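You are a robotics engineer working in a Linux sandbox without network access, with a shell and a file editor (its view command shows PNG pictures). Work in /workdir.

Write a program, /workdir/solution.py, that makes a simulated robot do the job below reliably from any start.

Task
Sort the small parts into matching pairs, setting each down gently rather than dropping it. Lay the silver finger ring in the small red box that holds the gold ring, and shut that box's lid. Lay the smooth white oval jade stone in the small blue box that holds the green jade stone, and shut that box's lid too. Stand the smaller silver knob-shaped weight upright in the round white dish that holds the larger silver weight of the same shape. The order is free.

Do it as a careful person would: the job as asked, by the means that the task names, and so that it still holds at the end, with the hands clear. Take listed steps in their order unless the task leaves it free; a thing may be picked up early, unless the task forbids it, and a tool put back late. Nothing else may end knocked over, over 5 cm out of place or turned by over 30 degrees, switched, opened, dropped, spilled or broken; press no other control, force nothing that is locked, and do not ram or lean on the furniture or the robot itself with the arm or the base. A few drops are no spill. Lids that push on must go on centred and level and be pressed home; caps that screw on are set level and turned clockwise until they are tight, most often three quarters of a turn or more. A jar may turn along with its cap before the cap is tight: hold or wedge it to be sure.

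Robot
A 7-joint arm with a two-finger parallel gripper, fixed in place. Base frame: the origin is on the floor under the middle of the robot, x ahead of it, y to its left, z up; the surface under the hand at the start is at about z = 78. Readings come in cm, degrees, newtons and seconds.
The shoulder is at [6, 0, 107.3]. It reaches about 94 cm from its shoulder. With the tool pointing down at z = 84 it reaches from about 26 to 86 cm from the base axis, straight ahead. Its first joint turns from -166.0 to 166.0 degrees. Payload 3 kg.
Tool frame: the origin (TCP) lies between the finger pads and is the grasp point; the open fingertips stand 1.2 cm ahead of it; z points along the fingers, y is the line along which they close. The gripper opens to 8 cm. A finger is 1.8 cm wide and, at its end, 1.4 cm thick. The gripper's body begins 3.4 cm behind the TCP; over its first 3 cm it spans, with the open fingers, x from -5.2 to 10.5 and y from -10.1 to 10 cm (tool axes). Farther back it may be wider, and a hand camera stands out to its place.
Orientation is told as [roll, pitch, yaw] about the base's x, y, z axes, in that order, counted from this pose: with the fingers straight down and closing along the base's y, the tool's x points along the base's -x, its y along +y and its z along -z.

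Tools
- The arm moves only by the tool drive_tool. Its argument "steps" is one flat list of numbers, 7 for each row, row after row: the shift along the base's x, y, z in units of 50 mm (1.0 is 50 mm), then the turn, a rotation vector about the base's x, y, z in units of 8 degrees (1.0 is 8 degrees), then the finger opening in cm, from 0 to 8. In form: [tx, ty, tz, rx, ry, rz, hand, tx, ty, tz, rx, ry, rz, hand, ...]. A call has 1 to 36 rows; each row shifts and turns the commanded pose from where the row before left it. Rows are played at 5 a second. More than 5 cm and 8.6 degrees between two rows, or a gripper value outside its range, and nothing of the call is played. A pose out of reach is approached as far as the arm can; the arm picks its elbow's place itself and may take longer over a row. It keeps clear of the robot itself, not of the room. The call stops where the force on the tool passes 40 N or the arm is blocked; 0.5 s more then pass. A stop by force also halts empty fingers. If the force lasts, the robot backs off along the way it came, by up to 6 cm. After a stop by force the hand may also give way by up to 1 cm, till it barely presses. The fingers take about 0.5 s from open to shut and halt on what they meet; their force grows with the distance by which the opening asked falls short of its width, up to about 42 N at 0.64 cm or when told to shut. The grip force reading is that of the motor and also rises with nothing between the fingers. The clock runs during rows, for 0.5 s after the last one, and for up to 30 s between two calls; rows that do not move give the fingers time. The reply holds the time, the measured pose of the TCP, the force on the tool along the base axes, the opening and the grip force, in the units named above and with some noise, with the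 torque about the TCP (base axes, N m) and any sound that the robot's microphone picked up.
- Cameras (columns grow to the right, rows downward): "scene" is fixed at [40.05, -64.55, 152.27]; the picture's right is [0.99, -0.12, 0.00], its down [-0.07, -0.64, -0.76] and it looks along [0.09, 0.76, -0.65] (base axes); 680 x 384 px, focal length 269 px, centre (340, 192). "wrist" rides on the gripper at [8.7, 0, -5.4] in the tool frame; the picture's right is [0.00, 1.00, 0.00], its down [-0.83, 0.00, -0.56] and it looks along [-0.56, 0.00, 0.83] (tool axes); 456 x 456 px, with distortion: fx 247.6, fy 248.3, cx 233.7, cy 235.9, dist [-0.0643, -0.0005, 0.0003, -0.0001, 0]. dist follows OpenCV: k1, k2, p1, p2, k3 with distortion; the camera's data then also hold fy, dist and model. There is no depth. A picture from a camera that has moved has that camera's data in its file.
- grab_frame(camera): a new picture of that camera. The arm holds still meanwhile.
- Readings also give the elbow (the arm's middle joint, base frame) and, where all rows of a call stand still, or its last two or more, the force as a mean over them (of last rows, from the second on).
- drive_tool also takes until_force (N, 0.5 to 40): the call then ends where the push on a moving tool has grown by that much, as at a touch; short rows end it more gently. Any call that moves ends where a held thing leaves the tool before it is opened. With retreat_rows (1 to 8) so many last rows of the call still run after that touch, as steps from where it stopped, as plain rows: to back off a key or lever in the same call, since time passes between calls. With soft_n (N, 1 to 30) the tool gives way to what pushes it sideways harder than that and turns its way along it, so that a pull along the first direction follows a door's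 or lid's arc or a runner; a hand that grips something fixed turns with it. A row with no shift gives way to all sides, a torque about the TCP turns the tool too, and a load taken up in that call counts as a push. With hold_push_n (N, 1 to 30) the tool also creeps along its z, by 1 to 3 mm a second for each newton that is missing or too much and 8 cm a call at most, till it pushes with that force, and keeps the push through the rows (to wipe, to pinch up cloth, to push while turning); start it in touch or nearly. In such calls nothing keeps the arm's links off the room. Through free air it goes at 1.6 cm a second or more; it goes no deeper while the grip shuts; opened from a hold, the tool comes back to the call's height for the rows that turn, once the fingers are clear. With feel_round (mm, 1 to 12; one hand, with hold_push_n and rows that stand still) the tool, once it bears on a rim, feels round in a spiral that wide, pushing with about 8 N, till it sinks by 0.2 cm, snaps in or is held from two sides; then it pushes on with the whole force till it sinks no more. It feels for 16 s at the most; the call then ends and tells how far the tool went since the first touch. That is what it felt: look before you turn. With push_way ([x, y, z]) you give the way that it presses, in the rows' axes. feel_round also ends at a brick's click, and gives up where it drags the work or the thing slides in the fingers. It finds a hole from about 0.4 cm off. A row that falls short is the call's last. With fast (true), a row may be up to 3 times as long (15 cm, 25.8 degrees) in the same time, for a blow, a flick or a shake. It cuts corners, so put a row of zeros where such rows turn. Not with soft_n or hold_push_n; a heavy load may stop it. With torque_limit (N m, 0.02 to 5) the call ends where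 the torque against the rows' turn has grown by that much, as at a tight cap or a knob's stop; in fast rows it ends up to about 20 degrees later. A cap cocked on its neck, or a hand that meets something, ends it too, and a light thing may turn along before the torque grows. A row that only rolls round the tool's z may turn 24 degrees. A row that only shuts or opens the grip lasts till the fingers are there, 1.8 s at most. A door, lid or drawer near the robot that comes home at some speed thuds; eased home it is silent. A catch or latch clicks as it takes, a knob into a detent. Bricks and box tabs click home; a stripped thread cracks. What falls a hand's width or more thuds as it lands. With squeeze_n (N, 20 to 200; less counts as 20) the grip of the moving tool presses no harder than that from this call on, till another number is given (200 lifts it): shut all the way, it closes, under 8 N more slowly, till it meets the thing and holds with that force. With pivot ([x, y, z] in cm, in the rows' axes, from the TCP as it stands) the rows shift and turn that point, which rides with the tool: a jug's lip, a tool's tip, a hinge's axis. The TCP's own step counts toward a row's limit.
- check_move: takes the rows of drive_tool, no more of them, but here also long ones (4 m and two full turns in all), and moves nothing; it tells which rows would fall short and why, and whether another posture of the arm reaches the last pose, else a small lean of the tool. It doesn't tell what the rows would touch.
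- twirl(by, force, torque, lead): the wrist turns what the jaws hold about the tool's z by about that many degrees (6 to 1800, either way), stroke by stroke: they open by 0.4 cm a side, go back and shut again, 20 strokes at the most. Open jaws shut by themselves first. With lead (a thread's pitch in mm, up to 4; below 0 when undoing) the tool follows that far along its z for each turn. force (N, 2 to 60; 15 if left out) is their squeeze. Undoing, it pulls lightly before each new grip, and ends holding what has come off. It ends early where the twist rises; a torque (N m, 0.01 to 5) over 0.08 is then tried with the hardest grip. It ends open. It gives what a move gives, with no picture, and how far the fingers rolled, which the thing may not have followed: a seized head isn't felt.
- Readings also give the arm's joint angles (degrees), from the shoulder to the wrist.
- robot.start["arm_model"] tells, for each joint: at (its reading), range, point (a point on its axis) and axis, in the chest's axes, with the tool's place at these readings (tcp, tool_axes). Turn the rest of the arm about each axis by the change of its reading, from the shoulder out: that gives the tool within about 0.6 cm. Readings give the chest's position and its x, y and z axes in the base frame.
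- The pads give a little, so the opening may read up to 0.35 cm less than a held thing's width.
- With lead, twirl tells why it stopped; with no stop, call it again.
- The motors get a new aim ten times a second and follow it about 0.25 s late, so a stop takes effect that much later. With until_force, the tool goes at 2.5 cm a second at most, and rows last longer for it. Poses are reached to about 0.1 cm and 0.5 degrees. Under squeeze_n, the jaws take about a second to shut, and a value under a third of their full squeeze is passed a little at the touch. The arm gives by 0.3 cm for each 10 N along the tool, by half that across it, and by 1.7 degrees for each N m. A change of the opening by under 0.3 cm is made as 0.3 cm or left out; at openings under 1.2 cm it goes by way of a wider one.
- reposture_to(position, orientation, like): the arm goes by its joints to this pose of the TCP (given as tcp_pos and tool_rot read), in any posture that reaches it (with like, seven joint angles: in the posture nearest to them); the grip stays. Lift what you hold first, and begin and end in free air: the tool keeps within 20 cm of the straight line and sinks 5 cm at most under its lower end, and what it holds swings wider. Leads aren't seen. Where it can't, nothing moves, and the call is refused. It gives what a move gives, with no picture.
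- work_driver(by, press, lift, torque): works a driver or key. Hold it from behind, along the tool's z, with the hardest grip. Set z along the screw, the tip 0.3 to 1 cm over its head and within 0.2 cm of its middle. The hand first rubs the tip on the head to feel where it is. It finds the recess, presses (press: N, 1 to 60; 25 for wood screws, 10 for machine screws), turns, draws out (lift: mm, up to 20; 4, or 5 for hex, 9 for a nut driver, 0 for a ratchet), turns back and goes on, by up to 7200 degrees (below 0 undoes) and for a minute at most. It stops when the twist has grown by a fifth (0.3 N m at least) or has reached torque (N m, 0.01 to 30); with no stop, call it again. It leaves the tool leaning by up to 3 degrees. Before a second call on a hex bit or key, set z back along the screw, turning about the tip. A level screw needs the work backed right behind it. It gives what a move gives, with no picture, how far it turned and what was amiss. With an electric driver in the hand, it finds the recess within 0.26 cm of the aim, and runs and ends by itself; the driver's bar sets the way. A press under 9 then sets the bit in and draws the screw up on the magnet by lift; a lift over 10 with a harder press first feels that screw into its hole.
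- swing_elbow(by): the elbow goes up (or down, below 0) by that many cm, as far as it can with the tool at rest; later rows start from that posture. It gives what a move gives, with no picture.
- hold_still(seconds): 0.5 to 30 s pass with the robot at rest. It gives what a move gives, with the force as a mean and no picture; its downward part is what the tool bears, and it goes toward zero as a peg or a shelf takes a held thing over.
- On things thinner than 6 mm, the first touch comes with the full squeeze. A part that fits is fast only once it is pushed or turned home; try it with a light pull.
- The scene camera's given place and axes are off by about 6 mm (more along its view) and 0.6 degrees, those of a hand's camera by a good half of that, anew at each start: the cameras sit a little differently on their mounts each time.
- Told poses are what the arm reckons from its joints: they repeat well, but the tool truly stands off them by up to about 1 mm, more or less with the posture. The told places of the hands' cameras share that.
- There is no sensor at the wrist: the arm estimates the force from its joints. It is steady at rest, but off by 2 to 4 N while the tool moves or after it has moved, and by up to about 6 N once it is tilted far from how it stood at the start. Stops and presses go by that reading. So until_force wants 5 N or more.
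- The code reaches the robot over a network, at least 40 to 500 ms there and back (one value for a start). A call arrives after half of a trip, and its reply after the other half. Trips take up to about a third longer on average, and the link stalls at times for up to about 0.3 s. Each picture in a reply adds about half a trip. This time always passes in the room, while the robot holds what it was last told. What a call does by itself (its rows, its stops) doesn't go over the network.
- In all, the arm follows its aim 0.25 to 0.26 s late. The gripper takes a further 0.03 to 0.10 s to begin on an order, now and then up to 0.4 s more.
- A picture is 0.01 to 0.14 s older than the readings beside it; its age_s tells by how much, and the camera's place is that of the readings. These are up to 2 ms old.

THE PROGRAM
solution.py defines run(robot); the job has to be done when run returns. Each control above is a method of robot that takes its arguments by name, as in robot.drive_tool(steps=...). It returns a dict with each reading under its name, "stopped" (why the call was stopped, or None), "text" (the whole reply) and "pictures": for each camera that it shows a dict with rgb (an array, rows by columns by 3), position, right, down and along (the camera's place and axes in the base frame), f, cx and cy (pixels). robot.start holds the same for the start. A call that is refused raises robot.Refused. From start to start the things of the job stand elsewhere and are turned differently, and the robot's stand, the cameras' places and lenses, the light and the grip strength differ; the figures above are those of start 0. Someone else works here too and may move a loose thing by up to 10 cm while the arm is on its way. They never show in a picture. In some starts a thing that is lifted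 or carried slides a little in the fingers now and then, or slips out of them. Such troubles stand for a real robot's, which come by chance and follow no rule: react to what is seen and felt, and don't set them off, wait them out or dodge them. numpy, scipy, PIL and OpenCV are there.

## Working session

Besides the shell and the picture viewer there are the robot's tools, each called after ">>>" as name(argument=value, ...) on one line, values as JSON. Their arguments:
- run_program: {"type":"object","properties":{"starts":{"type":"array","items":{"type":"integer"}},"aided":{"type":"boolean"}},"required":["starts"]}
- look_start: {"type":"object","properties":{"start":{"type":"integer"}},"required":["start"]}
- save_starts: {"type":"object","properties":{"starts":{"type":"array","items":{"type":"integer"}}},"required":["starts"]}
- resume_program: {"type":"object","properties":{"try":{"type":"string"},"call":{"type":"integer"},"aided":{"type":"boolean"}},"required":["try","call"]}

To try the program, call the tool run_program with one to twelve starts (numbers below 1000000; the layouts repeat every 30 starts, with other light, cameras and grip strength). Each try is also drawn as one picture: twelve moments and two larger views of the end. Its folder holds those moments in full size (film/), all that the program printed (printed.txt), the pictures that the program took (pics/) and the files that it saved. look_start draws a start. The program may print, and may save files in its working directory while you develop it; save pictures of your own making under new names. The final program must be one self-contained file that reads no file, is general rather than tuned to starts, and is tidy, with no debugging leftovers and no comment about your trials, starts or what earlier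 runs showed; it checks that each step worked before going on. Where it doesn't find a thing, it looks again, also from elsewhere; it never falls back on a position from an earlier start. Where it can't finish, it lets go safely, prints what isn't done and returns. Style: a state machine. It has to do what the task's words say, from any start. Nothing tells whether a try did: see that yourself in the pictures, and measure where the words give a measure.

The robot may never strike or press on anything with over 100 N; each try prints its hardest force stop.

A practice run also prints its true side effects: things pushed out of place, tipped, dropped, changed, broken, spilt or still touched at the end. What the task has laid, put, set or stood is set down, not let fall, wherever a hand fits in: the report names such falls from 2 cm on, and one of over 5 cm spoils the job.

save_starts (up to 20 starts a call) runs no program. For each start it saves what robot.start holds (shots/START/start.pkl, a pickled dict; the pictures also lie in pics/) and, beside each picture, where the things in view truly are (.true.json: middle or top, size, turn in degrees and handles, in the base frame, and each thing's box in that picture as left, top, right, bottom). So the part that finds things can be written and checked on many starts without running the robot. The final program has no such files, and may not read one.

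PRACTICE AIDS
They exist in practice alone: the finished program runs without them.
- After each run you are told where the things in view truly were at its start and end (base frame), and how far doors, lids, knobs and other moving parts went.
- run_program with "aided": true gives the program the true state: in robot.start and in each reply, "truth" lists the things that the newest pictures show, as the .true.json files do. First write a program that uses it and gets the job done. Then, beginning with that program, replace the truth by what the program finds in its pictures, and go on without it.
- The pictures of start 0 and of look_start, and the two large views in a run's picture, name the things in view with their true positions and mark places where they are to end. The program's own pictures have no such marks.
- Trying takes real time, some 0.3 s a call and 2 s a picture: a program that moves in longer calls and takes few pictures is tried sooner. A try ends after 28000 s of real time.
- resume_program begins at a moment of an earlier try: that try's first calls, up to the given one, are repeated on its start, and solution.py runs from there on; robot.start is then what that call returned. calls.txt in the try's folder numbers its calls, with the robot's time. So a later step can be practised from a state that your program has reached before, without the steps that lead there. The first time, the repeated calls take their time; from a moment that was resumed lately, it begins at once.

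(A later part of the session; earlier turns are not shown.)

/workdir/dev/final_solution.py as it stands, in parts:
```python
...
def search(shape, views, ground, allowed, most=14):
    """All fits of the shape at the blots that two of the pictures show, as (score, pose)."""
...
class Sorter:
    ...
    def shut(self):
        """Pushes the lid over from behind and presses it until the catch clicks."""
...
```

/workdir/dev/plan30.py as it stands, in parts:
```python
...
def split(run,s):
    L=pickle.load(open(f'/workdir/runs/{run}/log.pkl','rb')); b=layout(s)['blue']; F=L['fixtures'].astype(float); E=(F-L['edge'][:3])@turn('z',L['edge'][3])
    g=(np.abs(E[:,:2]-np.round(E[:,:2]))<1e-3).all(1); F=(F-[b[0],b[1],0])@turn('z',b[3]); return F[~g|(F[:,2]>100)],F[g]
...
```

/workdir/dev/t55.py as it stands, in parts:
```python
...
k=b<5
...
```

>>> resume_program(try="059_start3018", call=159)

```text
start 3018: the program ran to its end; ended at 409 s after 0 calls; force stops 0; side effects: stone box lid is still touched; picture: runs/061_start3018/film.png
truly, at the start (base frame, cm): stone box middle [18.8, 61.8, 79.3], turned -24.0 degrees; red box lid middle [21.0, 66.6, 84.5], turned to 105.0 degrees (shut 0.0, open 105.0); jade stone middle [25.4, 76.3, 78.9], turned 148.0 degrees; stone box middle [42.0, 54.0, 79.3], turned 0.0 degrees; blue box lid middle [42.0, 59.3, 84.5], turned to 105.0 degrees (shut 0.0, open 105.0); test weight middle [73.1, 52.2, 79.6], turned -74.0 degrees; gel dish top [60.0, 54.0, 78.4], turned 0.0 degrees; jade stone middle [41.0, 54.0, 78.9], turned 0.0 degrees; test weight middle [58.5, 54.0, 80.4], turned 0.0 degrees; desiccant dish middle [60.0, 54.0, 80.0], turned 0.0 degrees
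truly, at the end (base frame, cm): stone box middle [18.8, 61.9, 79.3], turned -24.0 degrees; red box lid middle [18.6, 61.5, 81.4], turned to -0.0 degrees (shut 0.0, open 105.0); stone box middle [42.1, 54.2, 79.3], turned 0.0 degrees; blue box lid middle [42.1, 53.7, 81.4], turned to -0.0 degrees (shut 0.0, open 105.0); test weight middle [73.1, 52.2, 79.6], turned -74.0 degrees; gel dish top [60.0, 54.0, 78.4], turned 0.0 degrees; test weight middle [58.5, 54.0, 80.4], turned 0.0 degrees; desiccant dish middle [60.0, 54.0, 80.0], turned 0.0 degrees; turquoise stone middle [43.0, 71.2, 78.8], turned 101.0 degrees; ruby stone middle [36.4, 70.6, 79.0], turned 54.0 degrees; reference mirror middle [50.0, 70.0, 79.0], turned 0.0 degrees; amethyst stone middle [31.5, 71.0, 79.1], turned 7.0 degrees; sorting tray middle [34.0, 73.5, 78.6], turned 0.0 degrees; quartz stone middle [37.4, 75.7, 79.0], turned -118.0 degrees; sapphire stone middle [42.5, 76.3, 78.9], turned -71.0 degrees; diamond tester power button middle [58.0, 70.5, 80.1], slid to -0.0 (shut 0.0, open 0.2)
truly, parts that move: red box lid turns from 0 (shut) to 105 (open) degrees: 105 at the start, -0 to 105 on the way, -0 at the end; blue box lid turns from 0 (shut) to 105 (open) degrees: 105 at the start, -0 to 105 on the way, -0 at the end; microscope lamp switch turns from -12 (shut) to 12 (open) degrees: -12 at the start, -12 to -12 on the way, -12 at the end; diamond tester power button slides from 0 (shut) to 2 (open) mm: -0 at the start, -0 to -0 on the way, -0 at the end
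{'tcp_pos': [41.96, 52.62, 82.91], 'contact_force': [-2.7, -3.6, 2.6], 'stopped': "stopped in row 16: the force on the tool changed by as much as was asked; the commanded pose now lies on the row's line, as far along as the tool got"}
t: 408.9
tcp_pos: [41.96, 52.62, 82.91]
tool_rot: [0.0, -0.5, 90.0]
contact_force: [-2.7, -3.6, 2.6]
moment: [0.43, -0.13, 0.16]
gripper_width: 0.0
gripper_force: 0.1
joint angles: [54.4, 34.4, 1.2, 107.6, -0.7, 37.6, -34.0]
elbow: [20.2, 20.2, 128.7]
joints allow a turn about the tool's z of: [180.0, -200.0]
chest position: [-0.03, -0.02, 107.28]
chest axes: [[1.0, 0.0, 0.0001], [0.0, 1.0, 0.0001], [-0.0001, -0.0001, 1.0]]
heard: click
stopped in row 16: the force on the tool changed by as much as was asked; the commanded pose now lies on the row's line, as far along as the tool got
```

```bash
cd /workdir && cp dev/final_solution.py solution.py && md5sum solution.py && ls -d runs/06*
```

```text
fbaf6cf93ad50b5dd18c371ed38d51c5  solution.py
runs/060_start3018
runs/061_start3018
```

```bash
cd /workdir; grep -n -A22 "^def lid_path" src/*.py | cut -d- -f3- | cut -c1-130; grep -n -A16 "def lid_push" src/f_plan.py | cut -d- -f2- | cut -c1-130; grep -n -i -B1 -A14 "^def box\|^def _box\|^def open_box" src/b_shapes.py | cut -c1-140 | head -40
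python - <<'E'
import glob,re,collections
out=collections.defaultdict(list)
for f in sorted(glob.glob('runs/*/log.txt')):
    run=f.split('/')[1]
    if int(run[:3])<40: continue
    t=open(f).read()
    for blk in re.findall(r'== shut.*?(?=\n== |\Z)',t,re.S):
        fs=re.findall(r'call \d+ (14|22|30) ',blk)
        if fs: out[run].append(fs[-1])
        else: out[run].append('10')
c=collections.Counter(x for v in out.values() for x in v); print(c,len(out))
print([ (k[4:],v) for k,v in out.items() if '30' in v])
E
```

```text
src/f_plan.py:273:def lid_path(box, tool):
    """Poses, turned like `tool`, that lead the shut fingertips along the arc of the lid's back.

    They rise until the lid is past upright, so that its edge cannot wedge under the flare of the fingers.
    """
    corners = block((-0.9, 0.9), (-1.4, 1.4), (1.2, 1.2), COARSE) @ tool_axes(tool[3] - box.pose[3], tool[4]).T
    leading = corners[np.argmin(corners[:, 1] + corners[:, 2])] * [0, 1, 1]
    arc = [turn("x", -angle) @ [0, -6.0 - ramp(angle, 45, 90), LID_TOP] + HINGE
           for angle in span(min(box.shape.tilt, 90), 4, 5)]
    behind = turn("x", -box.shape.tilt) @ [0, -8.6, 0.95] + HINGE
    start = [0, behind[1] + 0.9, arc[0][2] - 1] if box.shape.tilt > 75 else arc[0] + UP
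    positions = placed(np.array([start, *arc]) - leading, box.pose)
    return np.column_stack([positions, np.tile(tool[3:], (len(positions), 1))])


229:    def lid_push(self, box):
        """The best pose for the shut fingers to start pushing the box's lid from."""
        best = Plan(np.inf, None)
        for angle, lean in itertools.product(range(0, 360, 15), range(-30, 31, 10)):
            path = lid_path(box, tool_pose(box.pose, box.pose[3] + angle, lean))
            facing = 1 - np.sin(np.radians(angle))
            cost = self.hand_cost(path[:1])[0] + self.finger_cost(path[:1], 0)[0] + self.arm_cost(path).max()
            best = min(best, Plan(cost + 0.6 * facing + 5 * np.isinf(self.hand_cost(path).max()), path[0]))
        return best

    def vantage(self, point, used):
        """A pose for looking down on the point, with the camera away from the places `used` before."""
        best = Plan(np.inf, None)
        for yaw, lean, offset in itertools.product(range(0, 360, 15), (0, -15, 15), (3, 7, 12, 18)):
            camera = raised(point, CRUISE)[:3] - offset * heading(yaw)
            pose = tool_pose(raised(camera - tool_axes(yaw, lean) @ CAMERA_SEAT, CRUISE), yaw, lean)
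            stale = sum(max(0, 9 - spacing(camera, other)) for other in used)
61-
62:def box_shape(paint, angle):
63-    def lid(step):
64-        parts = block((-2, 2), (-8.6, -7.1), (0.55, 0.95), step), block((-3.5, 3.5), (-7.1, -0.1), (0, 1.1), step)
65-        return [part @ turn("x", -angle).T + HINGE for part in parts]
66-
67-    base = block((-3.5, 3.5), (-3.5, 3.5), (2.6, 2.6), 0.07)
68-    base[np.linalg.norm(np.maximum(np.abs(base[:, :2]) - 2.7, 0), axis=1) < 0.49, 2] = FLOOR
69-    mouth = block((-3.15, 3.15), (-3.15, 3.15), (2.55, 2.55), COARSE)
70-    solids = lid(COARSE) + [mouth, block((-3.44, 3.44), (-3.44, 3.44), (0.1, 2.55), COARSE)]
71-    return Shape(np.vstack([base, *lid(0.1)]), [(solid, paint, 0.8) for solid in solids],
72-                 radius=3.9, level=2.0, paint=paint, ground="any", period=360, least=0.26, tilt=angle)
73-
74-
75-def ring_shape(band_paint, gem_paint):
76-    gem = pebble(0.75, 0.75, 0.8) + [0, -1.22, 0]
Counter({'14': 51, '22': 38, '30': 3, '10': 1}) 48
[('start2474', ['30', '14']), ('start2479', ['22', '30', '22']), ('start2481', ['30', '14'])]
```

```bash
cd /workdir && python - <<'E'
import glob,re
for f in sorted(glob.glob('runs/*_start24[78][149]/log.txt')):
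    run=f.split('/')[1]
    if run[-4:] not in('2474','2479','2481'): continue
    t=open(f).read()
    for blk in re.findall(r'== shut.*?(?=\n== |\Z)',t,re.S):
        ls=[l for l in blk.split('\n') if re.search(r'call \d+ (10|14|22|30) ',l)]
        if any(re.search(r'call \d+ 30 ',l) for l in ls) or run.endswith('2479'):
            print(run)
            for l in ls: print('  ',re.sub(r' w .*q7 \S+','',l).replace('the force on the tool changed by as much','')[:150])
E
grep -h "" runs/*_start2479/printed.txt | head -5; grep -n "LID_TOP\|^HINGE" src/*.py | head -3
```

```text
048_start2474
      #112 t278 call 36 10 [49.56, 0.84, 85.15] [0.2, -30.1, 101.8] F [0.0, 0.4, 2.1]  
      #113 t280 call 6 10 [49.01, 0.54, 83.78] [0.2, -30.1, 101.8] F [-0.4, 0.4, 0.9]  
      #114 t282 call 20 14 [48.98, 0.49, 83.31] [0.3, -30.1, 101.8] F [-0.4, -0.1, 3.2] stopped in row 11:   
      #115 t285 call 16 22 [49.01, 0.48, 83.3] [-0.1, -30.2, 102.4] F [-1.1, -0.7, 5.1] stopped in row 10:   
      #116 t288 call 15 30 [49.02, 0.47, 83.2] [-0.1, -30.2, 102.4] F [-1.8, 0.4, 6.7] stopped in row 13:   ['heard: click']
048_start2479
      #116 t296 call 36 10 [42.14, 53.09, 84.94] [0.0, 0.0, 90.2] F [0.3, -0.9, 2.4]  
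      #117 t298 call 6 10 [42.07, 52.49, 83.46] [0.0, 0.0, 90.2] F [1.2, -0.1, 0.2]  
      #118 t302 call 20 14 [42.16, 52.58, 83.11] [0.0, 0.1, 90.2] F [-0.5, 0.2, 3.0] stopped in row 13:   
      #119 t305 call 16 22 [42.13, 52.55, 82.85] [0.0, -0.4, 89.7] F [-0.1, -1.3, 4.3] stopped in row 15:   ['heard: click']
048_start2479
      #163 t399 call 36 10 [4.94, 65.38, 85.23] [-0.2, -30.0, -163.1] F [-0.6, 0.4, 2.4]  
      #164 t401 call 6 10 [5.27, 64.93, 83.82] [-0.1, -30.0, -163.1] F [1.3, 2.0, 3.2]  
      #165 t405 call 21 14 [5.31, 64.97, 83.24] [-0.1, -29.9, -163.1] F [0.9, -0.8, 4.4] stopped in row 14:   
      #166 t408 call 15 22 [5.39, 64.92, 83.25] [-0.1, -30.2, -162.8] F [0.8, 0.1, 6.3] stopped in row 12:   
      #167 t412 call 15 30 [5.4, 65.02, 83.24] [-0.1, -30.0, -163.1] F [0.9, 1.1, 6.6] stopped in row 15:   
048_start2479
      #185 t446 call 3 10 [6.56, 63.07, 83.54] [0.0, 0.1, 133.8] F [-0.1, -1.0, -0.2]  
      #186 t449 call 21 14 [6.55, 63.08, 83.1] [0.0, 0.2, 133.8] F [-0.3, -3.0, 3.5] stopped in row 12:   
      #187 t452 call 16 22 [6.65, 63.03, 82.86] [-0.1, -0.4, 134.0] F [2.4, -2.2, 4.3] stopped in row 15:   ['heard: click']
048_start2481
      #119 t305 call 36 10 [11.67, 58.95, 85.09] [0.0, -20.2, -162.3] F [-1.4, -0.3, 1.7]  
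      #120 t307 call 6 10 [12.19, 58.73, 83.74] [0.0, -20.1, -162.3] F [0.0, 0.3, 2.6]  
      #121 t310 call 20 14 [12.19, 58.78, 83.27] [0.0, -20.1, -162.3] F [-0.2, 0.6, 5.4] stopped in row 12:   
      #122 t313 call 16 22 [12.2, 58.69, 83.28] [-0.2, -19.7, -162.0] F [-1.0, -1.6, 6.4] stopped in row 13:   
      #123 t317 call 16 30 [12.24, 58.75, 83.14] [0.2, -20.0, -162.3] F [-0.1, -2.0, 7.1] stopped in row 16:   ['heard: click']
049_start2479
      #78 t180 call 8 10 [1.85, 70.48, 88.33] [-0.3, 30.0, 30.7] F [0.8, 0.7, 4.0]  
      #79 t182 call 4 10 [2.44, 69.57, 88.29] [-0.3, 30.1, 30.7] F [-0.4, 0.7, 1.7]  
      #80 t184 call 3 10 [2.92, 68.74, 88.19] [-0.2, 30.1, 30.8] F [0.3, 1.5, 1.3]  
      #81 t185 call 4 10 [3.5, 67.9, 87.84] [-0.3, 30.1, 30.7] F [0.5, 1.2, 3.7]  
      #82 t187 call 4 10 [3.93, 67.12, 87.48] [-0.2, 30.1, 30.8] F [0.9, 2.2, 1.4]  
      #83 t189 call 4 10 [4.35, 66.43, 86.77] [-0.2, 30.1, 30.7] F [1.3, -0.1, 0.7]  
      #84 t191 call 4 10 [4.68, 65.84, 86.13] [-0.2, 30.0, 30.8] F [0.2, 0.0, 2.5]  
      #85 t193 call 4 10 [5.05, 65.29, 85.17] [-0.3, 30.1, 30.7] F [0.1, 1.6, 2.1]  
      #86 t195 call 3 10 [5.26, 64.89, 84.24] [-0.3, 30.1, 30.7] F [-0.3, 0.9, 1.8]  
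      #87 t196 call 1 10 [5.31, 64.87, 83.8] [-0.2, 29.4, 30.8] F [-0.3, 0.6, 2.0]  
      #88 t200 call 20 14 [5.31, 64.88, 83.36] [-0.3, 29.5, 30.8] F [0.0, 1.3, 4.7] stopped in row 13:   
      #89 t203 call 16 22 [5.33, 64.83, 83.14] [0.2, 29.9, 31.0] F [0.4, 0.1, 4.3] stopped in row 14:   ['heard: click']
050_start2479
      #77 t188 call 36 10 [4.97, 65.46, 85.39] [0.0, -30.1, -164.1] F [0.4, 1.3, 2.8]  
      #78 t190 call 7 10 [5.29, 64.91, 83.78] [0.0, -30.1, -164.1] F [0.7, -0.3, 1.9]  
      #79 t194 call 20 14 [5.3, 64.96, 83.34] [0.1, -30.1, -164.1] F [-0.3, -0.4, 3.6] stopped in row 14:   
      #80 t197 call 16 22 [5.38, 64.97, 83.11] [-0.3, -29.9, -164.0] F [2.1, -0.5, 4.9] stopped in row 14:   ['heard: click']
shut: the lid of the red box is not home
src/b_shapes.py:30:HINGE = np.array([0.0, 3.6, 2.7])          # in a box's frame; the lid opens toward +y
src/b_shapes.py:31:LID_TOP = 1.2                              # the shut lid's top above the hinge
src/f_plan.py:280:    arc = [turn("x", -angle) @ [0, -6.0 - ramp(angle, 45, 90), LID_TOP] + HINGE
```

```bash
cd /workdir && cat > solution.py <<'E'
def run(robot):
    print({key: robot.start.get(key) for key in ("t", "tcp_pos", "stopped")})
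E
```

```text
(no output)
```

>>> resume_program(try="059_start3018", call=190)

```text
start 3018: the program ran to its end; ended at 476 s after 0 calls; force stops 0; side effects: none; picture: runs/062_start3018/film.png
truly, at the start (base frame, cm): stone box middle [18.8, 61.8, 79.3], turned -24.0 degrees; red box lid middle [21.0, 66.6, 84.5], turned to 105.0 degrees (shut 0.0, open 105.0); jade stone middle [25.4, 76.3, 78.9], turned 148.0 degrees; stone box middle [42.0, 54.0, 79.3], turned 0.0 degrees; blue box lid middle [42.0, 59.3, 84.5], turned to 105.0 degrees (shut 0.0, open 105.0); test weight middle [73.1, 52.2, 79.6], turned -74.0 degrees; gel dish top [60.0, 54.0, 78.4], turned 0.0 degrees; jade stone middle [41.0, 54.0, 78.9], turned 0.0 degrees; test weight middle [58.5, 54.0, 80.4], turned 0.0 degrees; desiccant dish middle [60.0, 54.0, 80.0], turned 0.0 degrees
truly, at the end (base frame, cm): stone box middle [18.8, 61.9, 79.3], turned -24.0 degrees; red box lid middle [18.6, 61.5, 81.4], turned to -0.0 degrees (shut 0.0, open 105.0); stone box middle [42.1, 54.2, 79.3], turned 0.0 degrees; blue box lid middle [42.1, 53.7, 81.4], turned to -0.0 degrees (shut 0.0, open 105.0); test weight middle [61.1, 52.9, 80.0], turned 1.0 degrees; gel dish top [60.0, 54.0, 78.4], turned 0.0 degrees; test weight middle [58.5, 54.0, 80.4], turned 0.0 degrees; desiccant dish middle [60.0, 54.0, 80.0], turned 0.0 degrees; diamond tester power button middle [58.0, 70.5, 80.1], slid to -0.0 (shut 0.0, open 0.2); reference mirror middle [50.0, 70.0, 79.0], turned 0.0 degrees; diamond tester middle [63.1, 70.5, 79.0], turned 0.0 degrees; turquoise stone middle [43.0, 71.2, 78.8], turned 101.0 degrees; loupe middle [58.1, 77.3, 78.8], turned 12.0 degrees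; sapphire stone middle [42.5, 76.3, 78.9], turned -71.0 degrees; ruby stone middle [36.4, 70.6, 79.0], turned 54.0 degrees; rubber stamp middle [77.5, 71.0, 81.9], turned -17.0 degrees
truly, parts that move: red box lid turns from 0 (shut) to 105 (open) degrees: 105 at the start, -0 to 105 on the way, -0 at the end; blue box lid turns from 0 (shut) to 105 (open) degrees: 105 at the start, -0 to 105 on the way, -0 at the end; diamond tester power button slides from 0 (shut) to 2 (open) mm: -0 at the start, -0 to -0 on the way, -0 at the end
{'t': 476.3, 'tcp_pos': [56.07, 57.86, 96.91], 'stopped': None}
```

```bash
cd /workdir && cp dev/final_solution.py solution.py && md5sum solution.py && cmp solution.py runs/059_start3018/solution.py && echo "identical to the tried file"; echo "slips:"; grep -l "left the tool\|slipped" runs/05[5-9]_*/printed.txt | tr '\n' ' '; echo; grep -h "left the tool\|slipped" runs/05[5-9]_*/printed.txt | wc -l; grep -v "left the tool\|slipped\|seek:" runs/05[5-9]_*/printed.txt | cut -c1-140
```

```text
fbaf6cf93ad50b5dd18c371ed38d51c5  solution.py
identical to the tried file
slips:
runs/055_start3024/printed.txt runs/055_start3025/printed.txt runs/056_start3027/printed.txt runs/057_start3004/printed.txt runs/058_start3011/printed.txt runs/059_start3017/printed.txt 
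10
runs/058_start3010/printed.txt:pick: the jaws did not close on the silver ring alone
runs/058_start3011/printed.txt:verify: the small weight is not in the white dish
runs/058_start3011/printed.txt:Not done: the small weight is not in the white dish.
runs/059_start3013/printed.txt:place: the silver ring met something above the red box
runs/059_start3015/printed.txt:pick: the jaws did not close on the silver ring alone
```

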